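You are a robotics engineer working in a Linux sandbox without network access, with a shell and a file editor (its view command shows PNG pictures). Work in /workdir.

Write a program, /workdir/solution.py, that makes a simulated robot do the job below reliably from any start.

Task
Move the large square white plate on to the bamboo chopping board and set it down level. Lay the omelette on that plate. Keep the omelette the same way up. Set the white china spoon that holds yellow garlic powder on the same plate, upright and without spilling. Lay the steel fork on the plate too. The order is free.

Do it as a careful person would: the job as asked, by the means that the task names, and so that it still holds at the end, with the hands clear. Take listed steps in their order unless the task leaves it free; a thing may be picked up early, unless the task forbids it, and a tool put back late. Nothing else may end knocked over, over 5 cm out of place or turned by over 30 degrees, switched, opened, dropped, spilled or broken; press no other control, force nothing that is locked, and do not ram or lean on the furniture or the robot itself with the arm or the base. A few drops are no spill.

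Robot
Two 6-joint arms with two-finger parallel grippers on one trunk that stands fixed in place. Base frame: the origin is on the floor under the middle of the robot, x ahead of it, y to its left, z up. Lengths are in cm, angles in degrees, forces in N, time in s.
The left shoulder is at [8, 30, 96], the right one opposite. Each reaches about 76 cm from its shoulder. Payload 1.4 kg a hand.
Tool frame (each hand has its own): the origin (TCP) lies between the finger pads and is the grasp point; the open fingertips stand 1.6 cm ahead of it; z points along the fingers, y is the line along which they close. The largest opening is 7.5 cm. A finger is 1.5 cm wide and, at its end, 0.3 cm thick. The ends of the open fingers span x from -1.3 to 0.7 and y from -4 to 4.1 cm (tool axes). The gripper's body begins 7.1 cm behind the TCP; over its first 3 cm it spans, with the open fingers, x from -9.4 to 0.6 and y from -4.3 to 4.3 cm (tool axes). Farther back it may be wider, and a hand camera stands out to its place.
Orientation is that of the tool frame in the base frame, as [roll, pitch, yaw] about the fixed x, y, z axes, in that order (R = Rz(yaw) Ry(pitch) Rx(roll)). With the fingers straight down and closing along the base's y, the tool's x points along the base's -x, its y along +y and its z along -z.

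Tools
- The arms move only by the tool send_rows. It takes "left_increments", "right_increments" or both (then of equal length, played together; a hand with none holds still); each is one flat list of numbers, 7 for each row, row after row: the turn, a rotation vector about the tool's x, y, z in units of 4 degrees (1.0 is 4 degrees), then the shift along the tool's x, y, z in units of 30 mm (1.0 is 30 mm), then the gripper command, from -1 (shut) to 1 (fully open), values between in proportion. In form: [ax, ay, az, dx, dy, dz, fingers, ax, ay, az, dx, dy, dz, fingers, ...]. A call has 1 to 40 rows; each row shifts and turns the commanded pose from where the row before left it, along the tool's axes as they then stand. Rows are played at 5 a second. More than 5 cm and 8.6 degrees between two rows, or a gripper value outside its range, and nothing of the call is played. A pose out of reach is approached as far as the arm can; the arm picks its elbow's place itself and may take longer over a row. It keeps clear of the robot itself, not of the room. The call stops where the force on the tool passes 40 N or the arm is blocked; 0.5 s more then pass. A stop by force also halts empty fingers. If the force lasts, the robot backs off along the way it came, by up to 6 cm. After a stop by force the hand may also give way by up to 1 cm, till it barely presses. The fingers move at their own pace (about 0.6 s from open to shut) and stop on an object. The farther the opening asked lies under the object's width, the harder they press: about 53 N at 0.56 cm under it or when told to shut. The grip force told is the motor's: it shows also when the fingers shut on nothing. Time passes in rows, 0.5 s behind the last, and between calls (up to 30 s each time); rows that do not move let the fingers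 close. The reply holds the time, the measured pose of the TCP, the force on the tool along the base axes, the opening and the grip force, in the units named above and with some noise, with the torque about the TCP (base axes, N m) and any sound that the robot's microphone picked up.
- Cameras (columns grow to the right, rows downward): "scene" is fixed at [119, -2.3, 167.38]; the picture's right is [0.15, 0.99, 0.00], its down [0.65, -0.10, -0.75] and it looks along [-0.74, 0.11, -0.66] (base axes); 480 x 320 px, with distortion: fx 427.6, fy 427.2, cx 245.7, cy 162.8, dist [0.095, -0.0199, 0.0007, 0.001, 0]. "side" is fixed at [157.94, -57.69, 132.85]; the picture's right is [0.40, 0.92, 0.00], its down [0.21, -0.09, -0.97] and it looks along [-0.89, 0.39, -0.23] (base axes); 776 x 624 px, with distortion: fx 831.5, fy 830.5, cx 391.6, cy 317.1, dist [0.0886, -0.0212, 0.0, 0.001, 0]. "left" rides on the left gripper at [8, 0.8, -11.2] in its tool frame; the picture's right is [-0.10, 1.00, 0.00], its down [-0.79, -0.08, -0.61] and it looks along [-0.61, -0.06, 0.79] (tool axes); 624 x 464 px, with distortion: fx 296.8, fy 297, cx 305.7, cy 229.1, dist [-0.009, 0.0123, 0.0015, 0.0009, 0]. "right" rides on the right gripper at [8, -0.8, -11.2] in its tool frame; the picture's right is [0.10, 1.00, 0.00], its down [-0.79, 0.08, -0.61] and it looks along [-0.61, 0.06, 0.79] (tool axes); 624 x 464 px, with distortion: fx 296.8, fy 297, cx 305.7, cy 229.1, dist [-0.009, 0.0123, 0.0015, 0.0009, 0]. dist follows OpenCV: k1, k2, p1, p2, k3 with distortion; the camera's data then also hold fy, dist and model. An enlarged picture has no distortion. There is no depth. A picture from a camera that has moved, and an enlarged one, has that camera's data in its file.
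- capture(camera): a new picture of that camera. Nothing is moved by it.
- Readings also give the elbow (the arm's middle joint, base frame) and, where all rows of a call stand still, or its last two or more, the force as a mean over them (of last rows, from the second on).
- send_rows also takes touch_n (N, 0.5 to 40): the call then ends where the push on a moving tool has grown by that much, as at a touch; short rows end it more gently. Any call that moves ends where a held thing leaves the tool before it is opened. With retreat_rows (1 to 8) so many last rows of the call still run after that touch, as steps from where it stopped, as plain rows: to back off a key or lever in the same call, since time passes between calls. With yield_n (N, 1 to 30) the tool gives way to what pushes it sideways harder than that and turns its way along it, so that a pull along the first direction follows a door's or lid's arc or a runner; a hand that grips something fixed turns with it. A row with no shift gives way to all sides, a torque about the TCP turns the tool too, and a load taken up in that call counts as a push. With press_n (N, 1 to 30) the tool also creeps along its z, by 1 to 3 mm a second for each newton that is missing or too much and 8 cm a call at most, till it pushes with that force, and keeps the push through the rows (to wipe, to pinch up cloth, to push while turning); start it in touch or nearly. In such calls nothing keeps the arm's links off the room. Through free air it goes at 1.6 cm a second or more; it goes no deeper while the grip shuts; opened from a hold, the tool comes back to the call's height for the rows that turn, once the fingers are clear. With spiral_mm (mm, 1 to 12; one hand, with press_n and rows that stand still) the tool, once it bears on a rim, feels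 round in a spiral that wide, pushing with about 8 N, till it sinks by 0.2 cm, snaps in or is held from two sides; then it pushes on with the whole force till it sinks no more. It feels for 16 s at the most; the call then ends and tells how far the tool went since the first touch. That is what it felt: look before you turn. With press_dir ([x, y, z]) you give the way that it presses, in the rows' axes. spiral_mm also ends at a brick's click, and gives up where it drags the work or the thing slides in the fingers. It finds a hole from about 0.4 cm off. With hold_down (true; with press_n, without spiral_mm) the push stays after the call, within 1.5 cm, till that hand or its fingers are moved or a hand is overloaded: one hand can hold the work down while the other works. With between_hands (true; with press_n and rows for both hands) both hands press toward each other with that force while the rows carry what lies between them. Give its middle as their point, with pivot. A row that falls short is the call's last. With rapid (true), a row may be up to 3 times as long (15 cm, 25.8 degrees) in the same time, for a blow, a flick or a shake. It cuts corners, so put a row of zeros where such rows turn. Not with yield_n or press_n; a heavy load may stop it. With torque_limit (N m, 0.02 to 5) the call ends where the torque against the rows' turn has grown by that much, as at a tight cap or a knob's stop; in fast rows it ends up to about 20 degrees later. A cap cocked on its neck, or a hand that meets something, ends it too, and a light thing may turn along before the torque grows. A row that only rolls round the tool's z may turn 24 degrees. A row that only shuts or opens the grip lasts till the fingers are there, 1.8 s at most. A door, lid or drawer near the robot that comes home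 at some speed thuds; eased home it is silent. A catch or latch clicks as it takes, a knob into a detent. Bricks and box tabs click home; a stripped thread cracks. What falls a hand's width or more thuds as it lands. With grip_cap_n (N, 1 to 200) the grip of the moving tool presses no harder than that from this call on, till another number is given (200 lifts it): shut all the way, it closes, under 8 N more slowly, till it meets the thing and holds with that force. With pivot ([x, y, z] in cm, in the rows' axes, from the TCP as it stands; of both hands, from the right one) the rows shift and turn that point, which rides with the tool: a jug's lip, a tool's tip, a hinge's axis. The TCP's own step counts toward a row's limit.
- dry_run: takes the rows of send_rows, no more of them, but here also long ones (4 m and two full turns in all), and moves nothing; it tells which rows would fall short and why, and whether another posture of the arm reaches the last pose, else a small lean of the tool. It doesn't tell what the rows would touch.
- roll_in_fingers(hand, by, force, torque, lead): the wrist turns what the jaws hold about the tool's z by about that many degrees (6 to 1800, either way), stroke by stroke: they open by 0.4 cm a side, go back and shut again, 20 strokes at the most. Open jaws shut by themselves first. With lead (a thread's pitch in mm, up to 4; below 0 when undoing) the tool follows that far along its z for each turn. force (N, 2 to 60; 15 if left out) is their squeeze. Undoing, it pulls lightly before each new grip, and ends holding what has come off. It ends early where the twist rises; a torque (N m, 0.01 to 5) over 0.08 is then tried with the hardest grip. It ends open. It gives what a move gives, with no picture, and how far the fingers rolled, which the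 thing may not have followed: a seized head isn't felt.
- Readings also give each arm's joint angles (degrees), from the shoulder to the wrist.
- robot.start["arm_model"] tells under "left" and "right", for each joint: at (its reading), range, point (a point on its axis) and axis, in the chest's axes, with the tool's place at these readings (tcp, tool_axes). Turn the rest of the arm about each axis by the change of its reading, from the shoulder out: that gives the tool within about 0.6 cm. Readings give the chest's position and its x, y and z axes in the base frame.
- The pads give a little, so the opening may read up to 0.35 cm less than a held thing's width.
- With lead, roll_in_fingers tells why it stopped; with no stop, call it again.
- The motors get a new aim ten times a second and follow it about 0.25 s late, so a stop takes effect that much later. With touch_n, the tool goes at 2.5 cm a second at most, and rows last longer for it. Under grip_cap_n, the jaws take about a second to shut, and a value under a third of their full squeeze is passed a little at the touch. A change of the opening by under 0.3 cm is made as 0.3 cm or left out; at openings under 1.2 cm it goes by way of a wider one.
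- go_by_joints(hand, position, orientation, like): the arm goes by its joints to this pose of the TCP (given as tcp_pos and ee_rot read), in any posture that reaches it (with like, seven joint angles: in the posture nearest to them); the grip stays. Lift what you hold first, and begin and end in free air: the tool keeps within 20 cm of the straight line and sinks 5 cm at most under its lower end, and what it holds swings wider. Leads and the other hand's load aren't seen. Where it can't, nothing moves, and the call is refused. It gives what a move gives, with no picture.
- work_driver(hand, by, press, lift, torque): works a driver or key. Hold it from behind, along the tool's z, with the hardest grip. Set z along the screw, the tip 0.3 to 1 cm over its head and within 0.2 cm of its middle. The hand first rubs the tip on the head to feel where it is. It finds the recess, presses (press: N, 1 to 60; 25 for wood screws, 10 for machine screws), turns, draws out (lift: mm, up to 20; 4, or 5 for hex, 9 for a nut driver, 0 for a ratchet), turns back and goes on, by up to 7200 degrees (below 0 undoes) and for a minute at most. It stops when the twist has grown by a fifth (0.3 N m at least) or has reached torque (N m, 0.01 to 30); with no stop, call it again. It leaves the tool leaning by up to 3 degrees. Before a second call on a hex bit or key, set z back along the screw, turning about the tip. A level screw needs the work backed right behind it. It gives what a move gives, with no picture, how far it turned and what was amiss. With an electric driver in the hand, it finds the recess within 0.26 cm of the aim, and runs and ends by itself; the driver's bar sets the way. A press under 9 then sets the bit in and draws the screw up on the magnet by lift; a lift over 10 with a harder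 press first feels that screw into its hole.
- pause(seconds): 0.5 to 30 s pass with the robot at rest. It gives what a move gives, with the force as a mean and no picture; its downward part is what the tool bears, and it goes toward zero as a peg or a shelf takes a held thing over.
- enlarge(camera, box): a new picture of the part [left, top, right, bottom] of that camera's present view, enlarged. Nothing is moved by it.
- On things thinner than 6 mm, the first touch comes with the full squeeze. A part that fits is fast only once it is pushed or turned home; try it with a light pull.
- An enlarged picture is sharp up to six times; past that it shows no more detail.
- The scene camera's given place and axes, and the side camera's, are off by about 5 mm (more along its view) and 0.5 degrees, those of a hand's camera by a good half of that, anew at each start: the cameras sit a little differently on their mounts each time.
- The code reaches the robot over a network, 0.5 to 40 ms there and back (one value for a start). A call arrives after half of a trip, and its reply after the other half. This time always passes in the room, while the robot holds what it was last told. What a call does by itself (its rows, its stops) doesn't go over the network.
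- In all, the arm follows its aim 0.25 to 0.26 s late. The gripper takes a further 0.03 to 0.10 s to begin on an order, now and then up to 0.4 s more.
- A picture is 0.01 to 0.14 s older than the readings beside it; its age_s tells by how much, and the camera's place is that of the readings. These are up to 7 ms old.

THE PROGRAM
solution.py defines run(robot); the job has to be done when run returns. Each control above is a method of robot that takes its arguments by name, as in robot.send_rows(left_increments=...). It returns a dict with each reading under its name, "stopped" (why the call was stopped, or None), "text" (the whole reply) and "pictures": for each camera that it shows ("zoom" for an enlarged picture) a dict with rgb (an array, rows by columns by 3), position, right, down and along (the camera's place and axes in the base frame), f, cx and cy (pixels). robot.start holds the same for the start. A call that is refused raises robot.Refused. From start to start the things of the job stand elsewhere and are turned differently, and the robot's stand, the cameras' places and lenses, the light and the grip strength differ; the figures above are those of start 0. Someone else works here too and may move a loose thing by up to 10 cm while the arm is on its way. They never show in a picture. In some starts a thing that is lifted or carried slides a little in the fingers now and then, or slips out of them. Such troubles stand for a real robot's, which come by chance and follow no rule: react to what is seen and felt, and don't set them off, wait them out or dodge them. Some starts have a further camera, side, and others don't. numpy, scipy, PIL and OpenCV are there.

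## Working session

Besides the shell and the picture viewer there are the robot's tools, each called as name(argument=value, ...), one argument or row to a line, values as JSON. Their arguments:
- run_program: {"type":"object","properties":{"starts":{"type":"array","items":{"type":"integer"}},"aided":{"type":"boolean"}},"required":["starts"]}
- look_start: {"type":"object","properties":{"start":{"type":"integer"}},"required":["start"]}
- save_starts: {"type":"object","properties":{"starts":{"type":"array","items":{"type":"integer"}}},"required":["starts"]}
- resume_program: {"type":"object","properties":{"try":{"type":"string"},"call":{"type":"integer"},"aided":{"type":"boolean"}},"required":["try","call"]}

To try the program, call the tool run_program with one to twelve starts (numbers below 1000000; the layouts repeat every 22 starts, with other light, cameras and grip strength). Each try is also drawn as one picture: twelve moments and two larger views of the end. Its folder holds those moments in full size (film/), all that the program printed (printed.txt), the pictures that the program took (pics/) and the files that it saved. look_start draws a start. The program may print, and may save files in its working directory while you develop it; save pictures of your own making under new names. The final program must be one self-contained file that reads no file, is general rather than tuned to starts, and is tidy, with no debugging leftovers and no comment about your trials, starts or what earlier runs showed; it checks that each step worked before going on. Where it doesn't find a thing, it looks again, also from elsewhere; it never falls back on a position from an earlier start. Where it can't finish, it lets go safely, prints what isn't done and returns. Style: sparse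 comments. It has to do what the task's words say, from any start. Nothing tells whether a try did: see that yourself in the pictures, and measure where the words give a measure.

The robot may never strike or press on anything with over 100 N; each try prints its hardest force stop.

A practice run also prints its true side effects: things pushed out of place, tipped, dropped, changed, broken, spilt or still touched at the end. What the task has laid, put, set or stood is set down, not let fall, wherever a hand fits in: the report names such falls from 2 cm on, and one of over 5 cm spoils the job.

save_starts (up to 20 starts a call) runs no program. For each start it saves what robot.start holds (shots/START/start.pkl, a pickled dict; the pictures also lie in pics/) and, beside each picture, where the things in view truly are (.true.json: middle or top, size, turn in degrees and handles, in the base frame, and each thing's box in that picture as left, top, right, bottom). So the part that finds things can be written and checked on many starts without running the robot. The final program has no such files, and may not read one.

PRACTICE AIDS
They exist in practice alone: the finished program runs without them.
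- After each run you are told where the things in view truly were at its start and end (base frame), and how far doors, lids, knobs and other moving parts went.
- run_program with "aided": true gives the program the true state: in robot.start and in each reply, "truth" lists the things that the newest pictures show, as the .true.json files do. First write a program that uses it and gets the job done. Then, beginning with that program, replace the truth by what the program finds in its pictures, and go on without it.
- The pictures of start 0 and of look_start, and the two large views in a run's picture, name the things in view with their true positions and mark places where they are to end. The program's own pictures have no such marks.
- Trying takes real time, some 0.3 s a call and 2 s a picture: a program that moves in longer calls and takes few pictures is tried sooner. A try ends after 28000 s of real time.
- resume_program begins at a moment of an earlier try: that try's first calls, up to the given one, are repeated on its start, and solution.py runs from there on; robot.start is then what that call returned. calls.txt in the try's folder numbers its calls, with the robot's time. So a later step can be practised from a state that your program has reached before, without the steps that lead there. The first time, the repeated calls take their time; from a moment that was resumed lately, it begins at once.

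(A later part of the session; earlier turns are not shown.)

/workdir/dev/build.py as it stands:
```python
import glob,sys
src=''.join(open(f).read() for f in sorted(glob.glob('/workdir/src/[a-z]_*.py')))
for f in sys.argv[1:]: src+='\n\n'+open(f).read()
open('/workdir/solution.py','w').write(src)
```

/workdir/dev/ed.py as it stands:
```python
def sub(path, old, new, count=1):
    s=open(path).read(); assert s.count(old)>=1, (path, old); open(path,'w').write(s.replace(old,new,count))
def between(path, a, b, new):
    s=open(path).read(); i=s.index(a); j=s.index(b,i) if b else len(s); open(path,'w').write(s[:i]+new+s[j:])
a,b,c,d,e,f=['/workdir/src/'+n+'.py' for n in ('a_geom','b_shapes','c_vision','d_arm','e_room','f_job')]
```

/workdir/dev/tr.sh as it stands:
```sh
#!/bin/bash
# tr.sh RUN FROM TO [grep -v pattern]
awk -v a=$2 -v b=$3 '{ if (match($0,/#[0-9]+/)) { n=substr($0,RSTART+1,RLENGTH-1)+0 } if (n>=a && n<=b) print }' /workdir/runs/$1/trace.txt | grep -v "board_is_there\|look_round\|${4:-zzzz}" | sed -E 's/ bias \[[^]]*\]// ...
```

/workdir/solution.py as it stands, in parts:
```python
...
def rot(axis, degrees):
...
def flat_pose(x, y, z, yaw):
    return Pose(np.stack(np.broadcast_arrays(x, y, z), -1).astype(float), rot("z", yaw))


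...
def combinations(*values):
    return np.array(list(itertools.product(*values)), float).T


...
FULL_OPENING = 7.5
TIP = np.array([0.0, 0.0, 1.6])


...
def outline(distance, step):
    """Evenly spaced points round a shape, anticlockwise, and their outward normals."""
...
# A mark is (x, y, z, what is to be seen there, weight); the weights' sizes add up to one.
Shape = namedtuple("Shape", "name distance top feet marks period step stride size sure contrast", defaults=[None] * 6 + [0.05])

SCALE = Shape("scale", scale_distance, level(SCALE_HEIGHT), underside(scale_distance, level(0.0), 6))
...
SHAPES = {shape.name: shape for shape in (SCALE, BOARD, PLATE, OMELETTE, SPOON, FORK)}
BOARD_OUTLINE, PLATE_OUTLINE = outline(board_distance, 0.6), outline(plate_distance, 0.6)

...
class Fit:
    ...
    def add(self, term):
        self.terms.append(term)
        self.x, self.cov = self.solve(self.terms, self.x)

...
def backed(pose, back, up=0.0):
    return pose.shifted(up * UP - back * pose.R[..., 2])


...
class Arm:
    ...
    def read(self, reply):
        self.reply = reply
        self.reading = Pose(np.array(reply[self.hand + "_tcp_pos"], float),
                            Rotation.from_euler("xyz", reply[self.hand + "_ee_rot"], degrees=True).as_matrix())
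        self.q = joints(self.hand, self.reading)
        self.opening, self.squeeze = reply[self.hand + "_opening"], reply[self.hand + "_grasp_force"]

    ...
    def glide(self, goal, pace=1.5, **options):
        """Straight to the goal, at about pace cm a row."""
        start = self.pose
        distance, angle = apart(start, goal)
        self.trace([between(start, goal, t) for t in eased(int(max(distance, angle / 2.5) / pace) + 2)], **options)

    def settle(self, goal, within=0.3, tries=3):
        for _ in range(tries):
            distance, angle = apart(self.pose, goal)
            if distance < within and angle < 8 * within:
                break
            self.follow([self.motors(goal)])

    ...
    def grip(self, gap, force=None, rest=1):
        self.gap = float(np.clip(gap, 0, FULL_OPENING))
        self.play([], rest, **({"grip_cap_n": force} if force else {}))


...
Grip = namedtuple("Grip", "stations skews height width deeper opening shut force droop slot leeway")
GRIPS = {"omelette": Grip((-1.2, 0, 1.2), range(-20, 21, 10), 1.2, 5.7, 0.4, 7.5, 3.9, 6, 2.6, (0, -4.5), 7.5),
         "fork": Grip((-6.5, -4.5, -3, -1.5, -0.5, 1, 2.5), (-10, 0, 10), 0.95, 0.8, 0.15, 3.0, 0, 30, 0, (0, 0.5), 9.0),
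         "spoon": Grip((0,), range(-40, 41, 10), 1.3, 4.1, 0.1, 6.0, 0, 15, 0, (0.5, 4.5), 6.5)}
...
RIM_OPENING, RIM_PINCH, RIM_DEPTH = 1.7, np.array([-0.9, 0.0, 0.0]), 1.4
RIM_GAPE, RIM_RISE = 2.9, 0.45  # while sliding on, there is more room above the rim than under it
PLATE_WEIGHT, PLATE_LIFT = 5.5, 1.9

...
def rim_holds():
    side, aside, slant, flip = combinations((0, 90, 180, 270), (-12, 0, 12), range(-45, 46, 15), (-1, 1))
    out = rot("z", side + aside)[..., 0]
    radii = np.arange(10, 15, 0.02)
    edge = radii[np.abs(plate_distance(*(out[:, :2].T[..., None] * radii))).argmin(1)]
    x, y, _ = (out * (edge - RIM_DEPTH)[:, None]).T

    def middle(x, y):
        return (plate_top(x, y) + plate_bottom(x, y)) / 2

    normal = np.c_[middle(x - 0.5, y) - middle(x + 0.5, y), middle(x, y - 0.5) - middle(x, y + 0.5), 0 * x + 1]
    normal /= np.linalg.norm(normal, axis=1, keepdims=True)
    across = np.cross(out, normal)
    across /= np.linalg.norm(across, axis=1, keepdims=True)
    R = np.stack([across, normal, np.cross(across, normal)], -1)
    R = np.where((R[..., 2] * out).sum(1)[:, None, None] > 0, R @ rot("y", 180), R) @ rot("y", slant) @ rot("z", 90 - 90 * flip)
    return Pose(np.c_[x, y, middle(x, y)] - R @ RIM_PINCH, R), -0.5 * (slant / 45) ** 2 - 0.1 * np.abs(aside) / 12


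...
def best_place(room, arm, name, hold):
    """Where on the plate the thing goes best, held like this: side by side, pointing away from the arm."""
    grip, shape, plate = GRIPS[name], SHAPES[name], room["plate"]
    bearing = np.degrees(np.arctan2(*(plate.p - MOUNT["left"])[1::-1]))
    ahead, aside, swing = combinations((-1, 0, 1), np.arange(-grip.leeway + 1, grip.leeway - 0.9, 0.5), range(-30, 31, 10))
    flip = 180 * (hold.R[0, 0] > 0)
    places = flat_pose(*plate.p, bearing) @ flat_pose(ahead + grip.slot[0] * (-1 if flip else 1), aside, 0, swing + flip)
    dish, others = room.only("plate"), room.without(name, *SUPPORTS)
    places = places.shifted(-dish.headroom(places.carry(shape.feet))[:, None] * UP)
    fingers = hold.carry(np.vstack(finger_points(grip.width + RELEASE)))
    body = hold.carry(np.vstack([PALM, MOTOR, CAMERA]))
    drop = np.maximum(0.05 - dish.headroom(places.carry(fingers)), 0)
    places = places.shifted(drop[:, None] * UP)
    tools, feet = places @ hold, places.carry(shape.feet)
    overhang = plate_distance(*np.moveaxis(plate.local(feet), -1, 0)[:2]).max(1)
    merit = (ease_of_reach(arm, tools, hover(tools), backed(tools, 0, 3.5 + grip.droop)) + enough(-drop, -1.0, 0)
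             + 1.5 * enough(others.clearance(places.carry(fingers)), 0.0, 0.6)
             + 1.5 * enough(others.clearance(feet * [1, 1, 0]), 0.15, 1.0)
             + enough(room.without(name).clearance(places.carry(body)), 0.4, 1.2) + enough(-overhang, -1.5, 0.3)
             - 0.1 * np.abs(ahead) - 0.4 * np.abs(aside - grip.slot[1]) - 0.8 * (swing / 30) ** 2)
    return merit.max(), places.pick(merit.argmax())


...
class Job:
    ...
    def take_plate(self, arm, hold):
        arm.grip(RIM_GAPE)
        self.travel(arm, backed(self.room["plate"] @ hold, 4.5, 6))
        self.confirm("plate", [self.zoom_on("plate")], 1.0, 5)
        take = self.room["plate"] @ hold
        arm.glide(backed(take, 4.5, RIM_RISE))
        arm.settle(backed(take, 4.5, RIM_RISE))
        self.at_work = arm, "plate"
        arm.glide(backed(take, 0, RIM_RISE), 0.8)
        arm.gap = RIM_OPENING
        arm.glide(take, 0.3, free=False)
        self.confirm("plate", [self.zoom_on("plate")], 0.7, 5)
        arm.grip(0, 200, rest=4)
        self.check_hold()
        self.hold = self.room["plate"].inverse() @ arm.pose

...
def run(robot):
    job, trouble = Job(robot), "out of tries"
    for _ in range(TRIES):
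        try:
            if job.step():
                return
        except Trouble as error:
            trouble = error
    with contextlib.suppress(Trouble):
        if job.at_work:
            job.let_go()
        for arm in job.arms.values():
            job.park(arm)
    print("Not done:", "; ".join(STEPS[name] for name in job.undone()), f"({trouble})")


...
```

```bash
cd /workdir; for s in 67 265 243 287; do echo == $s; dev/tr.sh 027_start$s 28 53 "find [sfo]\|travel\|seek" ; done
```

```text
== 67
#29 calibrate left [-0.82 0.9 1.09 0.28 -2.28 -1.63 0.91 0.04 0.1 0.4 -1.88 0.2 -0.23 0.08 -0.08 -0.16 -0.06] [0.17, 0.32, 0.31, 0.23, 
#32 find plate 1v (55.30 -21.80 91.80 y-1) score 0.37 off [-0.05 0.17 0. ] -1
#40 plate_plan . -> plan m=-0.49 lean=1 bank=78 hold=(-10.63 3.18 2.11 y78) place=(54.51 1.83 91.75 y14)
#41 grip (2.9,) o=2.89 f=0.0 z=105.04
#44 find plate 1v (55.30 -21.80 91.80 y0) score 0.37 off [-0.05 0.17 0. ] 0
#45 glide miss [ 0.17 -0.01 0.23] [-0.5 -0.1 0.1] z=95.54 F=[-0.5, 3.7, 1.5] o=2.89
#45 settle miss [ 0.17 -0.01 0.23] [-0.5 -0.1 0.1] z=95.54 F=[-0.5, 3.7, 1.5] o=2.89
 TRUE #46 plate [56.8, -22.5, 93.1] yaw -88.0 tilt 0
#46 glide miss [-0.05 0.04 0.04] [ 0.1 -0.2 0.5] z=94.40 F=[-2.4, 6.2, 0.6] o=2.89
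#47 glide miss [-0.23 -0.22 0.08] [-0.2 -0.1 -0.3] z=93.99 F=[0.7, -0.1, 1.8] o=1.71
#48 find plate 1v (57.15 -22.30 91.80 y1) score 0.28 off [-0. 0.18 0. ] -1
#48 move_plate . !! Lost the plate has been moved
#49 grip (1.7,) o=1.71 f=0.1 z=93.97
 TRUE #50 plate [56.7, -22.5, 93.1] yaw -88.0 tilt 0
#50 glide miss [ 0.11 0.1 -1.12] [ 1.3 0.4 -0.1] z=93.79 F=[3.2, -6.7, -1.1] o=1.71
#51 glide miss [-0.12 -0.16 -1.24] [ 1.4 0.5 -0.3] z=99.69 F=[0.9, 0.0, -2.6] o=1.71
#51 let_go .
== 265
#29 calibrate left [-1.11 0.82 1.04 0.55 -2.54 -2.41 2.34 0.44 -0.1 0.44 -2.09 0.02 -0.22 0.72 0.15 -0.03 0.25] [0.5, 0.43, 0.44, 0.24,
#32 find plate 1v (56.80 -21.50 91.80 y-0) score 0.43 off [0.2 0.31 0. ] 0
#40 plate_plan . -> plan m=-0.49 lean=1 bank=78 hold=(-10.63 3.18 2.11 y78) place=(55.77 1.99 91.75 y15)
#41 grip (2.9,) o=2.92 f=0.1 z=105.01
#44 find plate 1v (56.80 -21.50 91.80 y-0) score 0.44 off [0.2 0.31 0. ] 0
#45 glide miss [-0.21 -0.15 0.28] [-0.2 -0.1 -0.2] z=95.59 F=[-0.1, 1.0, 2.8] o=2.92
#46 settle miss [-0.11 -0.08 0.06] [-0.3 -0.1 -0.1] z=95.37 F=[0.0, -0.5, 2.4] o=2.92
#47 glide miss [-0.29 0.02 -0.09] [-0.4 -0.2 0.1] z=94.27 F=[-3.6, 6.7, 1.7] o=2.92
#48 glide miss [-0.16 -0.14 -0.06] [ 0.4 0.3 -0.2] z=93.85 F=[-4.5, 7.2, 0.3] o=1.72
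#49 find plate 1v (56.80 -21.50 91.80 y-1) score 0.40 off [0.2 0.31 0. ] -1
 TRUE #50 plate [55.1, -22.1, 93.2] yaw -90.0 tilt 1
#50 grip (0, 200) o=0.42 f=51.4 z=93.45
 TRUE #51 plate [55.1, -22.0, 93.4] yaw -90.0 tilt 2
#51 glide miss [-0.02 -0.07 -1.35] [ 1.2 0.5 -0.2] z=94.00 F=[0.3, 0.6, -7.1] o=0.42
 TRUE #52 plate [55.1, -22.1, 94.8] yaw -90.0 tilt 1
#52 settle miss [-0.1 -0.14 -0.14] [ 0.1 0.1 -0.3] z=95.21 F=[1.3, -3.4, -7.3] o=0.42
 TRUE #53 plate [54.0, 1.3, 94.8] yaw -74.0 tilt 1
#53 settle miss [ 0. -0.17 0.25] [-0.3 0.1 -0.2] z=95.55 F=[1.2, -3.1, -5.2] o=0.42
== 243
#29 calibrate left [-0.45 0.82 0.87 0.68 -2.33 -1.95 1.17 0.03 -0.29 0.33 -2.17 -0.01 0.29 0.08 0.19 -0.1 0.06] [0.26, 0.36, 0.52, 0.22
#32 find plate 1v (55.80 -21.60 91.80 y0) score 0.54 off [0.11 0.2 0. ] -0
#40 plate_plan . -> plan m=-0.49 lean=1 bank=78 hold=(-10.63 3.18 2.11 y78) place=(54.72 2.00 91.75 y15)
#41 grip (2.9,) o=2.92 f=0.1 z=105.03
#44 find plate 1v (55.80 -21.60 91.80 y-1) score 0.53 off [0.11 0.2 0. ] -1
#45 glide miss [-0.1 -0.14 0.3 ] [-0.4 0.2 0.1] z=95.61 F=[2.1, -3.9, 0.3] o=2.92
#46 settle miss [-0.19 -0.01 -0.21] [ 0.2 -0. -0.1] z=95.10 F=[-2.7, 6.4, 2.5] o=2.92
#47 glide miss [-0.04 -0.11 0.05] [-0.3 -0.1 0.1] z=94.41 F=[-5.2, 10.8, 1.1] o=2.92
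#48 glide miss [-0.19 -0.15 -0.14] [ 0.3 0.1 -0.7] z=93.78 F=[0.8, -1.2, 1.0] o=1.72
#49 find plate 1v (55.80 -21.60 91.80 y0) score 0.53 off [0.11 0.2 0. ] -0
 TRUE #50 plate [55.1, -22.0, 93.1] yaw -90.0 tilt 0
#50 grip (0, 200) o=0.42 f=50.9 z=93.46
 TRUE #51 plate [55.0, -21.9, 93.5] yaw -90.0 tilt 2
#51 glide miss [ 0.23 0.24 -1.21] [1. 0.2 0. ] z=94.16 F=[0.4, -0.1, -8.3] o=0.42
 TRUE #52 plate [55.1, -22.0, 94.5] yaw -90.0 tilt 1
 TRUE #53 plate [55.1, -22.0, 94.7] yaw -90.0 tilt 1
#53 settle miss [ 0.22 0.07 -0.1 ] [0.3 0.2 0.1] z=95.26 F=[3.8, -6.8, -6.2] o=0.42
== 287
#29 calibrate left [-1.18 -0.23 1.21 0.07 -2.8 -1.71 0.2 1.13 0.2 -0.04 -0.79 0.33 0.17 -0.04 -0.29 -0.54 -0.11] [0.21, 0.45, 0.99, 0.2
#32 find plate 1v (55.15 -21.00 91.80 y0) score 0.44 off [0.07 0.35 0. ] 0
#40 plate_plan . -> plan m=-0.49 lean=1 bank=78 hold=(-10.63 3.18 2.11 y78) place=(54.22 2.45 91.75 y15)
#41 grip (2.9,) o=2.91 f=0.0 z=104.93
#44 find plate 1v (55.25 -21.00 91.80 y0) score 0.50 off [0.17 0.35 0. ] 0
#45 glide miss [0.18 0.08 0.37] [-0.4 -0.3 0.2] z=95.68 F=[-0.2, -0.6, 1.0] o=2.91
#46 settle miss [ 0.24 0.09 -0.11] [-0.1 -0.1 0.3] z=95.20 F=[-0.7, 2.0, 0.8] o=2.91
#47 glide miss [-0.18 0. -0.02] [-0.1 0. 0.2] z=94.35 F=[-6.0, 12.0, 2.2] o=2.91
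#48 glide miss [-0.12 -0.14 0.05] [ 0.1 0. -0.2] z=93.97 F=[-0.7, -0.4, 1.0] o=1.72
#49 find plate 1v (55.25 -20.90 91.80 y-1) score 0.46 off [0.17 0.45 0. ] -1
#50 grip (0, 200) o=0.42 f=51.3 z=93.99
 TRUE #51 plate [55.0, -22.1, 93.6] yaw -90.0 tilt 1
#51 glide miss [-0.01 -0.19 -1.2 ] [ 0.8 0.2 -0.2] z=94.69 F=[4.4, -7.4, -9.0] o=0.42
 TRUE #52 plate [55.0, -22.1, 95.0] yaw -90.0 tilt 1
#52 settle miss [0.26 0.11 0.1 ] [-0.1 0.1 0.1] z=95.98 F=[3.1, -6.6, -8.3] o=0.42
 TRUE #53 plate [53.7, 0.7, 94.9] yaw -75.0 tilt 1
#53 settle miss [-0.08 -0.2 -0.1 ] [ 0.4 0.2 -0.6] z=95.74 F=[2.4, -5.0, -7.2] o=0.42
```

```bash
cd /workdir; python3 - <<'E'
exec(open('dev/ed.py').read())
sub(e,"RIM_GAPE, RIM_RISE = 2.9, 0.45  # while sliding on, there is more room above the rim than under it\n","RIM_GAPE, RIM_RISE = 3.0, 0.3  # while sliding on; the rise keeps the lower finger off the scale\n")
sub(f,"""        arm.glide(backed(take, 4.5, RIM_RISE))
        arm.settle(backed(take, 4.5, RIM_RISE))
""","""        arm.glide(backed(take, 4.5, -RIM_RISE))
        arm.settle(backed(take, 4.5, -RIM_RISE))
""")
E
python3 dev/build.py dev/tp.py dev/trace.py; cat >> solution.py <<'E'


Job.next_thing=lambda self: None
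E
python3 -c "import solution"
```

```text
(no output)
```

run_program(
  starts=[265,67,243,287,80,85],
  aided=true,
)

```text
start 265: the program ran to its end; ended at 126 s after 68 calls; force stops 0; side effects: none; picture: runs/028_start265/film.png
truly, at the start (base frame, cm): square dinner plate middle [55.0, -22.0, 93.1], turned -90.0 degrees; chopping board top [55.7, 0.5, 91.7], turned 0.0 degrees; omelette middle [51.5, 23.0, 91.0]; china garlic spoon middle [58.8, 29.0, 91.4], turned 113.0 degrees; fork middle [41.5, 28.7, 91.1], turned -78.0 degrees; kitchen scale middle [53.0, -22.0, 90.9], turned -90.0 degrees; top right island drawer middle [62.7, -28.0, 77.9], slid to 0.0 (shut 0.0, open 47.5); bamboo chopping board middle [54.0, 3.0, 90.9], turned 0.0 degrees; island cupboard door middle [42.9, 29.9, 51.0], turned to 0.0 degrees (shut 0.0, open 108.0); second right island drawer middle [62.7, -28.0, 63.5], slid to 0.0 (shut 0.0, open 47.5)
truly, at the end (base frame, cm): square dinner plate middle [54.3, 1.0, 93.0], turned -75.0 degrees; chopping board top [55.7, 0.5, 91.7], turned 0.0 degrees; omelette middle [51.5, 23.0, 91.0]; china garlic spoon middle [58.8, 29.0, 91.4], turned 113.0 degrees; fork middle [41.5, 28.7, 91.1], turned -78.0 degrees; kitchen scale tare button middle [44.4, -27.5, 91.9], slid to -0.0 (shut 0.0, open 0.2); kitchen scale middle [53.0, -22.0, 90.9], turned -90.0 degrees
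truly, parts that move: top right island drawer slides from 0 (shut) to 475 (open) mm: 0 at the start, 0 to 0 on the way, 0 at the end; island cupboard door turns from 0 (shut) to 108 (open) degrees: 0 at the start, 0 to 0 on the way, 0 at the end; second right island drawer slides from 0 (shut) to 475 (open) mm: 0 at the start, 0 to 0 on the way, 0 at the end; kitchen scale tare button slides from 0 (shut) to 2 (open) mm: -0 at the start, -0 to -0 on the way, -0 at the end

real 225

start 67: the program ran to its end; ended at 112 s after 65 calls; force stops 0; side effects: none; picture: runs/028_start67/film.png
truly, at the start (base frame, cm): square dinner plate middle [55.0, -22.0, 93.1], turned -90.0 degrees; chopping board top [55.7, 0.5, 91.7], turned 0.0 degrees; omelette middle [51.5, 23.0, 91.0]; china garlic spoon middle [58.8, 29.0, 91.4], turned 113.0 degrees; fork middle [41.5, 28.7, 91.1], turned -78.0 degrees; kitchen scale middle [53.0, -22.0, 90.9], turned -90.0 degrees; top right island drawer middle [62.7, -28.0, 77.9], slid to 0.0 (shut 0.0, open 47.5); bamboo chopping board middle [54.0, 3.0, 90.9], turned 0.0 degrees; island cupboard door middle [42.9, 29.9, 51.0], turned to 0.0 degrees (shut 0.0, open 108.0); second right island drawer middle [62.7, -28.0, 63.5], slid to 0.0 (shut 0.0, open 47.5)
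truly, at the end (base frame, cm): square dinner plate middle [54.0, 1.6, 93.0], turned -78.0 degrees; chopping board top [55.7, 0.5, 91.7], turned 0.0 degrees; omelette middle [51.5, 23.0, 91.0]; china garlic spoon middle [58.8, 29.0, 91.4], turned 113.0 degrees; fork middle [41.5, 28.7, 91.1], turned -78.0 degrees; kitchen scale tare button middle [44.4, -27.5, 91.9], slid to -0.0 (shut 0.0, open 0.2); kitchen scale middle [53.0, -22.0, 90.9], turned -90.0 degrees
truly, parts that move: top right island drawer slides from 0 (shut) to 475 (open) mm: 0 at the start, 0 to 0 on the way, 0 at the end; island cupboard door turns from 0 (shut) to 108 (open) degrees: 0 at the start, 0 to 0 on the way, 0 at the end; second right island drawer slides from 0 (shut) to 475 (open) mm: 0 at the start, 0 to 0 on the way, 0 at the end; kitchen scale tare button slides from 0 (shut) to 2 (open) mm: -0 at the start, -0 to -0 on the way, -0 at the end

real 208

start 243: the program ran to its end; ended at 122 s after 69 calls; force stops 0; side effects: none; picture: runs/028_start243/film.png
truly, at the start (base frame, cm): square dinner plate middle [55.0, -22.0, 93.1], turned -90.0 degrees; chopping board top [55.7, 0.5, 91.7], turned 0.0 degrees; omelette middle [51.5, 23.0, 91.0]; china garlic spoon middle [58.8, 29.0, 91.4], turned 113.0 degrees; fork middle [41.5, 28.7, 91.1], turned -78.0 degrees; kitchen scale middle [53.0, -22.0, 90.9], turned -90.0 degrees; top right island drawer middle [62.7, -28.0, 77.9], slid to 0.0 (shut 0.0, open 47.5); bamboo chopping board middle [54.0, 3.0, 90.9], turned 0.0 degrees; island cupboard door middle [42.9, 29.9, 51.0], turned to 0.0 degrees (shut 0.0, open 108.0); second right island drawer middle [62.7, -28.0, 63.5], slid to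 0.0 (shut 0.0, open 47.5)
truly, at the end (base frame, cm): square dinner plate middle [53.8, 1.6, 93.0], turned -75.0 degrees; chopping board top [55.7, 0.5, 91.7], turned 0.0 degrees; omelette middle [51.5, 23.0, 91.0]; china garlic spoon middle [58.8, 29.0, 91.4], turned 113.0 degrees; fork middle [41.5, 28.7, 91.1], turned -78.0 degrees; kitchen scale tare button middle [44.4, -27.5, 91.9], slid to -0.0 (shut 0.0, open 0.2); kitchen scale middle [53.0, -22.0, 90.9], turned -90.0 degrees
truly, parts that move: top right island drawer slides from 0 (shut) to 475 (open) mm: 0 at the start, 0 to 0 on the way, 0 at the end; island cupboard door turns from 0 (shut) to 108 (open) degrees: 0 at the start, 0 to 0 on the way, 0 at the end; second right island drawer slides from 0 (shut) to 475 (open) mm: 0 at the start, 0 to 0 on the way, 0 at the end; kitchen scale tare button slides from 0 (shut) to 2 (open) mm: -0 at the start, -0 to -0 on the way, -0 at the end

real 206

start 287: the program ran to its end; ended at 108 s after 65 calls; force stops 0; side effects: none; picture: runs/028_start287/film.png
truly, at the start (base frame, cm): square dinner plate middle [55.0, -22.0, 93.1], turned -90.0 degrees; chopping board top [55.7, 0.5, 91.7], turned 0.0 degrees; omelette middle [51.5, 23.0, 91.0]; china garlic spoon middle [58.8, 29.0, 91.4], turned 113.0 degrees; fork middle [41.5, 28.7, 91.1], turned -78.0 degrees; kitchen scale middle [53.0, -22.0, 90.9], turned -90.0 degrees; top right island drawer middle [62.7, -28.0, 77.9], slid to 0.0 (shut 0.0, open 47.5); bamboo chopping board middle [54.0, 3.0, 90.9], turned 0.0 degrees; island cupboard door middle [42.9, 29.9, 51.0], turned to 0.0 degrees (shut 0.0, open 108.0); second right island drawer middle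 [62.7, -28.0, 63.5], slid to 0.0 (shut 0.0, open 47.5)
truly, at the end (base frame, cm): square dinner plate middle [54.8, 1.5, 93.0], turned -76.0 degrees; chopping board top [55.7, 0.5, 91.7], turned 0.0 degrees; omelette middle [51.5, 23.0, 91.0]; china garlic spoon middle [58.8, 29.0, 91.4], turned 113.0 degrees; fork middle [41.5, 28.7, 91.1], turned -78.0 degrees; kitchen scale tare button middle [44.4, -27.5, 91.9], slid to -0.0 (shut 0.0, open 0.2); kitchen scale middle [53.0, -22.0, 90.9], turned -90.0 degrees
truly, parts that move: top right island drawer slides from 0 (shut) to 475 (open) mm: 0 at the start, 0 to 0 on the way, 0 at the end; island cupboard door turns from 0 (shut) to 108 (open) degrees: 0 at the start, 0 to 0 on the way, 0 at the end; second right island drawer slides from 0 (shut) to 475 (open) mm: 0 at the start, 0 to 0 on the way, 0 at the end; kitchen scale tare button slides from 0 (shut) to 2 (open) mm: -0 at the start, -0 to -0 on the way, -0 at the end

real 201

start 80: the program ran to its end; ended at 108 s after 65 calls; force stops 0; side effects: none; picture: runs/028_start80/film.png
truly, at the start (base frame, cm): square dinner plate middle [50.0, -12.0, 93.1], turned -90.0 degrees; chopping board top [50.7, 10.5, 91.7], turned 0.0 degrees; omelette middle [46.5, 33.0, 91.0]; china garlic spoon middle [54.7, 43.5, 91.4], turned -128.0 degrees; fork middle [39.5, 36.7, 91.1], turned 61.0 degrees; bamboo chopping board middle [49.0, 13.0, 90.9], turned 0.0 degrees; kitchen scale tare button middle [39.4, -17.5, 91.9], slid to -0.0 (shut 0.0, open 0.2); kitchen scale middle [48.0, -12.0, 90.9], turned -90.0 degrees
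truly, at the end (base frame, cm): square dinner plate middle [49.2, 11.6, 93.0], turned -89.0 degrees; chopping board top [50.7, 10.5, 91.7], turned 0.0 degrees; omelette middle [46.5, 33.0, 91.0]; china garlic spoon middle [54.7, 43.5, 91.4], turned -128.0 degrees; fork middle [39.5, 36.7, 91.1], turned 61.0 degrees; kitchen scale tare button middle [39.4, -17.5, 91.9], slid to -0.0 (shut 0.0, open 0.2); kitchen scale middle [48.0, -12.0, 90.9], turned -90.0 degrees; bamboo chopping board middle [49.0, 13.0, 90.9], turned 0.0 degrees
truly, parts that move: kitchen scale tare button slides from 0 (shut) to 2 (open) mm: -0 at the start, -0 to -0 on the way, -0 at the end; top right island drawer slides from 0 (shut) to 475 (open) mm: 0 at the start, 0 to 0 on the way, 0 at the end; second right island drawer slides from 0 (shut) to 475 (open) mm: 0 at the start, 0 to 0 on the way, 0 at the end

real 187

start 85: the program ran to its end; ended at 98 s after 63 calls; force stops 0; side effects: none; picture: runs/028_start85/film.png
truly, at the start (base frame, cm): square dinner plate middle [50.0, -12.0, 93.1], turned -90.0 degrees; chopping board top [50.7, 10.5, 91.7], turned 0.0 degrees; omelette middle [46.5, 33.0, 91.0]; china garlic spoon middle [54.8, 28.7, 91.4], turned 168.0 degrees; fork middle [43.4, 39.2, 91.1], turned -180.0 degrees; bamboo chopping board middle [49.0, 13.0, 90.9], turned 0.0 degrees; kitchen scale tare button middle [39.4, -17.5, 91.9], slid to -0.0 (shut 0.0, open 0.2); kitchen scale middle [48.0, -12.0, 90.9], turned -90.0 degrees
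truly, at the end (base frame, cm): square dinner plate middle [49.2, 11.9, 93.0], turned -90.0 degrees; chopping board top [50.7, 10.5, 91.7], turned 0.0 degrees; omelette middle [46.5, 33.0, 91.0]; china garlic spoon middle [54.8, 28.7, 91.4], turned 168.0 degrees; fork middle [43.4, 39.2, 91.1], turned -180.0 degrees; kitchen scale tare button middle [39.4, -17.5, 91.9], slid to -0.0 (shut 0.0, open 0.2); kitchen scale middle [48.0, -12.0, 90.9], turned -90.0 degrees; bamboo chopping board middle [49.0, 13.0, 90.9], turned 0.0 degrees
truly, parts that move: kitchen scale tare button slides from 0 (shut) to 2 (open) mm: -0 at the start, -0 to -0 on the way, -0 at the end; top right island drawer slides from 0 (shut) to 475 (open) mm: 0 at the start, 0 to 0 on the way, 0 at the end; second right island drawer slides from 0 (shut) to 475 (open) mm: 0 at the start, 0 to 0 on the way, 0 at the end

real 192
```

```bash
cd /workdir; for s in 67 265 243 287 80 85; do echo == $s; W=110 dev/tr.sh 028_start$s 42 70 "find [sfop]\|travel\|seek" | awk '/grip \(0, 200/{print; exit} {print}'; done
```

```text
== 67
#45 glide miss [ 0.18 -0.01 0.22] [ 0. -0. -0.3] z=94.78 F=[0.6, 0.0, 2.4] o=3.0
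#45 settle miss [ 0.18 -0.01 0.22] [ 0. -0. -0.3] z=94.78 F=[0.6, 0.0, 2.4] o=3.0
#46 glide miss [-0.23 -0.16 -0.01] [-0.2 -0. 0.4] z=94.20 F=[-2.5, 6.2, 0.7] o=3.0
#47 glide miss [-0.16 -0.09 0.13] [-0.3 -0.1 0.1] z=94.05 F=[3.3, -6.5, 0.2] o=1.71
#49 grip (0, 200) o=0.42 f=51.2 z=93.54
== 265
#45 glide miss [ 0.09 -0.04 0.35] [-0.5 -0.3 0.1] z=94.91 F=[0.0, 1.1, 2.9] o=3.02
#47 settle miss [0.12 0.02 0.16] [-0.1 -0.1 0.1] z=94.72 F=[-0.6, 3.1, 0.5] o=3.02
#48 glide miss [-0.08 -0. -0.05] [-0.4 -0.1 0.2] z=94.16 F=[-3.4, 7.3, 1.2] o=3.02
#49 glide miss [-0.2 -0.12 -0.33] [ 0.6 0.1 -0.2] z=93.58 F=[-1.7, 3.5, 0.8] o=1.72
 TRUE #51 plate [55.1, -22.0, 93.2] yaw -90.0 tilt 1
#51 grip (0, 200) o=0.42 f=50.7 z=93.42
== 243
#45 glide miss [-0.1 -0.15 0.29] [-0.2 -0.2 0.1] z=94.85 F=[-0.8, -0.5, 2.7] o=3.04
#47 settle miss [-0.16 -0.12 0.04] [-0.1 -0. -0.1] z=94.60 F=[-0.4, -1.6, 1.1] o=3.04
#48 glide miss [-0.13 0.01 -0.2 ] [-0.6 0.2 -0.1] z=94.01 F=[-3.4, 5.3, 0.7] o=3.04
#49 glide miss [-0.16 -0.15 -0.09] [ 0.3 -0. -0.4] z=93.82 F=[-1.4, 4.9, 0.8] o=1.72
 TRUE #51 plate [55.1, -22.0, 93.2] yaw -90.0 tilt 1
#51 grip (0, 200) o=0.42 f=51.3 z=93.52
== 287
#45 glide miss [0.09 0.19 0.18] [-0.1 -0.1 0.1] z=94.74 F=[0.3, 0.8, 1.3] o=3.01
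#45 settle miss [0.09 0.19 0.18] [-0.1 -0.1 0.1] z=94.74 F=[0.3, 0.8, 1.3] o=3.01
#46 glide miss [-0.1 0.04 -0.08] [-0.3 -0.2 0.2] z=94.14 F=[-2.9, 6.7, 1.9] o=3.01
#47 glide miss [0.12 0.02 0.07] [-0. 0.1 0.2] z=93.98 F=[-0.7, -0.1, -0.1] o=1.72
#49 grip (0, 200) o=0.42 f=51.1 z=93.83
== 80
#43 glide miss [ 0.09 0.25 -0.05] [0.2 0.2 0.2] z=94.54 F=[-0.2, 0.7, 1.8] o=3.03
#43 settle miss [ 0.09 0.25 -0.05] [0.2 0.2 0.2] z=94.54 F=[-0.2, 0.7, 1.8] o=3.03
#44 glide miss [-0.28 0.14 -0.07] [ 0.5 -0.4 0.1] z=94.15 F=[-1.5, 4.5, 1.6] o=3.03
#45 glide miss [-0.06 -0.18 0.09] [-0.3 0.1 -0.1] z=94.01 F=[-0.4, -0.6, -0.3] o=1.73
#47 grip (0, 200) o=0.41 f=50.7 z=93.85
== 85
#43 glide miss [-0.12 0.07 0.18] [-0.4 -0.2 0.1] z=94.77 F=[0.7, -2.2, 0.4] o=3.01
#43 settle miss [-0.12 0.07 0.18] [-0.4 -0.2 0.1] z=94.77 F=[0.7, -2.2, 0.4] o=3.01
#44 glide miss [-0.17 0.1 0.05] [ 0.2 -0.4 -0. ] z=94.27 F=[-3.3, 6.5, 2.7] o=3.01
#45 glide miss [-0.17 -0.04 -0.13] [ 0.2 -0.1 0.2] z=93.79 F=[-1.8, 4.8, 0.3] o=1.72
#47 grip (0, 200) o=0.41 f=59.9 z=93.67
```

```bash
cd /workdir; python3 - <<'E'
exec(open('dev/ed.py').read())
sub(f,"except Trouble as error:","except (Trouble, robot.Refused) as error:")
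sub(f,"    with contextlib.suppress(Trouble):\n        if job.at_work:","    with contextlib.suppress(Trouble, robot.Refused):\n        if job.at_work:")
E
python3 dev/build.py; cp -r src /tmp/src_028; python3 - <<'E'
import ast,re,collections
s=open('solution.py').read(); t=ast.parse(s)
names=collections.Counter(re.findall(r'[A-Za-z_]\w*',s))
defs=set()
for n in ast.walk(t):
    if isinstance(n,(ast.FunctionDef,ast.ClassDef)): defs.add(n.name)
    if isinstance(n,ast.Name) and isinstance(n.ctx,ast.Store): defs.add(n.id)
    if isinstance(n,ast.Attribute) and isinstance(n.ctx,ast.Store): defs.add(n.attr)
    if isinstance(n,(ast.Import,ast.ImportFrom)):
        for a in n.names: defs.add(a.asname or a.name)
print('once:',[d for d in defs if names[d]<2])
# unused locals and arguments
for fn in ast.walk(t):
    if isinstance(fn,ast.FunctionDef):
        st={n.id for n in ast.walk(fn) if isinstance(n,ast.Name) and isinstance(n.ctx,ast.Store)}|{a.arg for a in fn.args.args}
        ld={n.id for n in ast.walk(fn) if isinstance(n,ast.Name) and isinstance(n.ctx,ast.Load)}
        u=st-ld-{'_','self'}
        if u: print(fn.name,u)
print(len(s.split('\n')),'lines; longest',max(map(len,s.split('\n'))))
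print([i+1 for i,l in enumerate(s.split('\n')) if len(l)>120])
E
grep -n "#" solution.py | grep -v "# ---"; grep -n "open(\|print(\|truth\|pickle" solution.py
```

```text
once: ['TIP', '__matmul__', 'run', 'PLATE_OUTLINE']
spoon_top {'y'}
fork_top {'y'}
1485 lines; longest 128
[283, 884, 957, 1012, 1014]
159:# Each has its origin on what it stands on, and x along its length.
282:# A mark is (x, y, z, what is to be seen there, weight); the weights' sizes add up to one.
601:SAG = np.array([0.0, 0.06, -0.06, 0.39, 1.1, 1.1])  # degrees per N m that the motors do not read
602:GIVE = np.array([0.75, 0.75, 0.75, 5.7, 5.7, 5.7])  # and those that they do read
606:# Joint offsets, shift and tilt of the mount, shift and turn of the camera.
879:# Where along it and how askew a thing may be taken, its height and width there, how much deeper to go after a miss,
880:# the fingers' opening before and on it, their force, how far its ends droop, its place on the plate, and how far
881:# from the middle it may end.
889:RIM_GAPE, RIM_RISE = 3.0, 0.3  # while sliding on; the rise keeps the lower finger off the scale
892:# The hold is the tool's pose in the thing's frame, the place the thing's pose at the end.
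1090:        if np.greater(apart(arm.aim, arm.reading), (0.8, 2.0)).any():  # a stop has left the aim out of step
1484:    print("Not done:", "; ".join(STEPS[name] for name in job.undone()), f"({trouble})")
```

```bash
cd /workdir; python3 - <<'E'
exec(open('dev/ed.py').read())
sub(a,"TIP = np.array([0.0, 0.0, 1.6])\n","")
sub(b,"BOARD_OUTLINE, PLATE_OUTLINE = outline(board_distance, 0.6), outline(plate_distance, 0.6)","BOARD_OUTLINE = outline(board_distance, 0.6)")
sub(b,'''Shape = namedtuple("Shape", "name distance top feet marks period step stride size sure contrast", defaults=[None] * 6 + [0.05])''',
'''Shape = namedtuple("Shape", "name distance top feet marks period step stride size sure contrast",
                   defaults=[None] * 6 + [0.05])''')
sub(e,'''Grip((-6.5, -4.5, -3, -1.5, -0.5, 1, 2.5), (-10, 0, 10), 0.95, 0.8, 0.15, 3.0, 0, 30, 0, (0, 0.5), 9.0),''',
'''Grip((-6.5, -4.5, -3, -1.5, -0.5, 1, 2.5), (-10, 0, 10), 0.95, 0.8, 0.15, 3.0, 0, 30, 0, (0, 0.5), 9),''')
sub(e,'''rot("y", 180), R) @ rot("y", slant) @ rot("z", 90 - 90 * flip)
''','''rot("y", 180), R)
    R = R @ rot("y", slant) @ rot("z", 90 - 90 * flip)
''')
sub(e,'''    ahead, aside, swing = combinations((-1, 0, 1), np.arange(-grip.leeway + 1, grip.leeway - 0.9, 0.5), range(-30, 31, 10))
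    flip = 180 * (hold.R[0, 0] > 0)
    places = flat_pose(*plate.p, bearing) @ flat_pose(ahead + grip.slot[0] * (-1 if flip else 1), aside, 0, swing + flip)
''','''    across = np.arange(-grip.leeway + 1, grip.leeway - 0.9, 0.5)
    ahead, aside, swing = combinations((-1, 0, 1), across, range(-30, 31, 10))
    flip, forth = (180, -grip.slot[0]) if hold.R[0, 0] > 0 else (0, grip.slot[0])
    places = flat_pose(*plate.p, bearing) @ flat_pose(ahead + forth, aside, 0, swing + flip)
''')
E
grep -n "TIP\b\|PLATE_OUTLINE" dev/tp.py dev/trace.py dev/inject.py; python3 dev/build.py; awk 'length>120{print FILENAME": "FNR}' solution.py; python3 -c "import solution"; python3 dev/p2.py 0 1 2>&1 | tail -8 | cut -c1-200; python3 dev/build.py; md5sum solution.py; cp solution.py /tmp/final_a.py
```

```text
 0 l n=18 m=-0.17 dir=175 hd=-0 sw=0 q=[-70.  44.  89. -10. -66.  58.] [-54.  11. 151. -51. -52.  72.] | r n=22 m=-0.17 dir=-175 hd=-0 sw=0 q=[ 52.  11. 150. -52.  50. -73.] [ 71.  43.  90.  -9.  67. 
      omelette m=-0.24 at [46.5 33. ] 23 skew=0 lean=25 bank=0 room=48,35 place=[-0.83 -4.53  1.49] -23 1.6
      fork     m=-0.11 at [35.4 42.6] 83 skew=0 lean=20 bank=0 room=34,27 place=[0.19 0.46 1.85] -23 1.3
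      spoon    m=-0.68 at [57.59 32.17] 100 skew=30 lean=35 bank=0 room=32,50 place=[1.29 4.34 1.13] 157 0.3
 1 l n=17 m=-0.49 dir=163 hd=-12 sw=15 q=[-67.  56.  70. -16. -52.  71.] [-58.  29. 120. -35. -58.  67.] | r n=40 m=-0.28 dir=-175 hd=-0 sw=0 q=[ 28.   9. 157. -63.  27. -83.] [ 59.  32. 115. -33.  57
      omelette m=-0.34 at [51.5 23. ] 23 skew=0 lean=35 bank=0 room=54,39 place=[-3.14 -3.37  1.51] -30 1.9
      fork     m=-0.24 at [41.5 28.7] -78 skew=0 lean=35 bank=0 room=27,37 place=[0.25 0.43 1.84] -30 2.3
      spoon    m=-0.42 at [58.1  30.66] 113 skew=10 lean=40 bank=0 room=31,49 place=[1.85 4.13 1.19] 140 0.4
ca323c2d54145f6c61a6e4dd882da67a  solution.py
```

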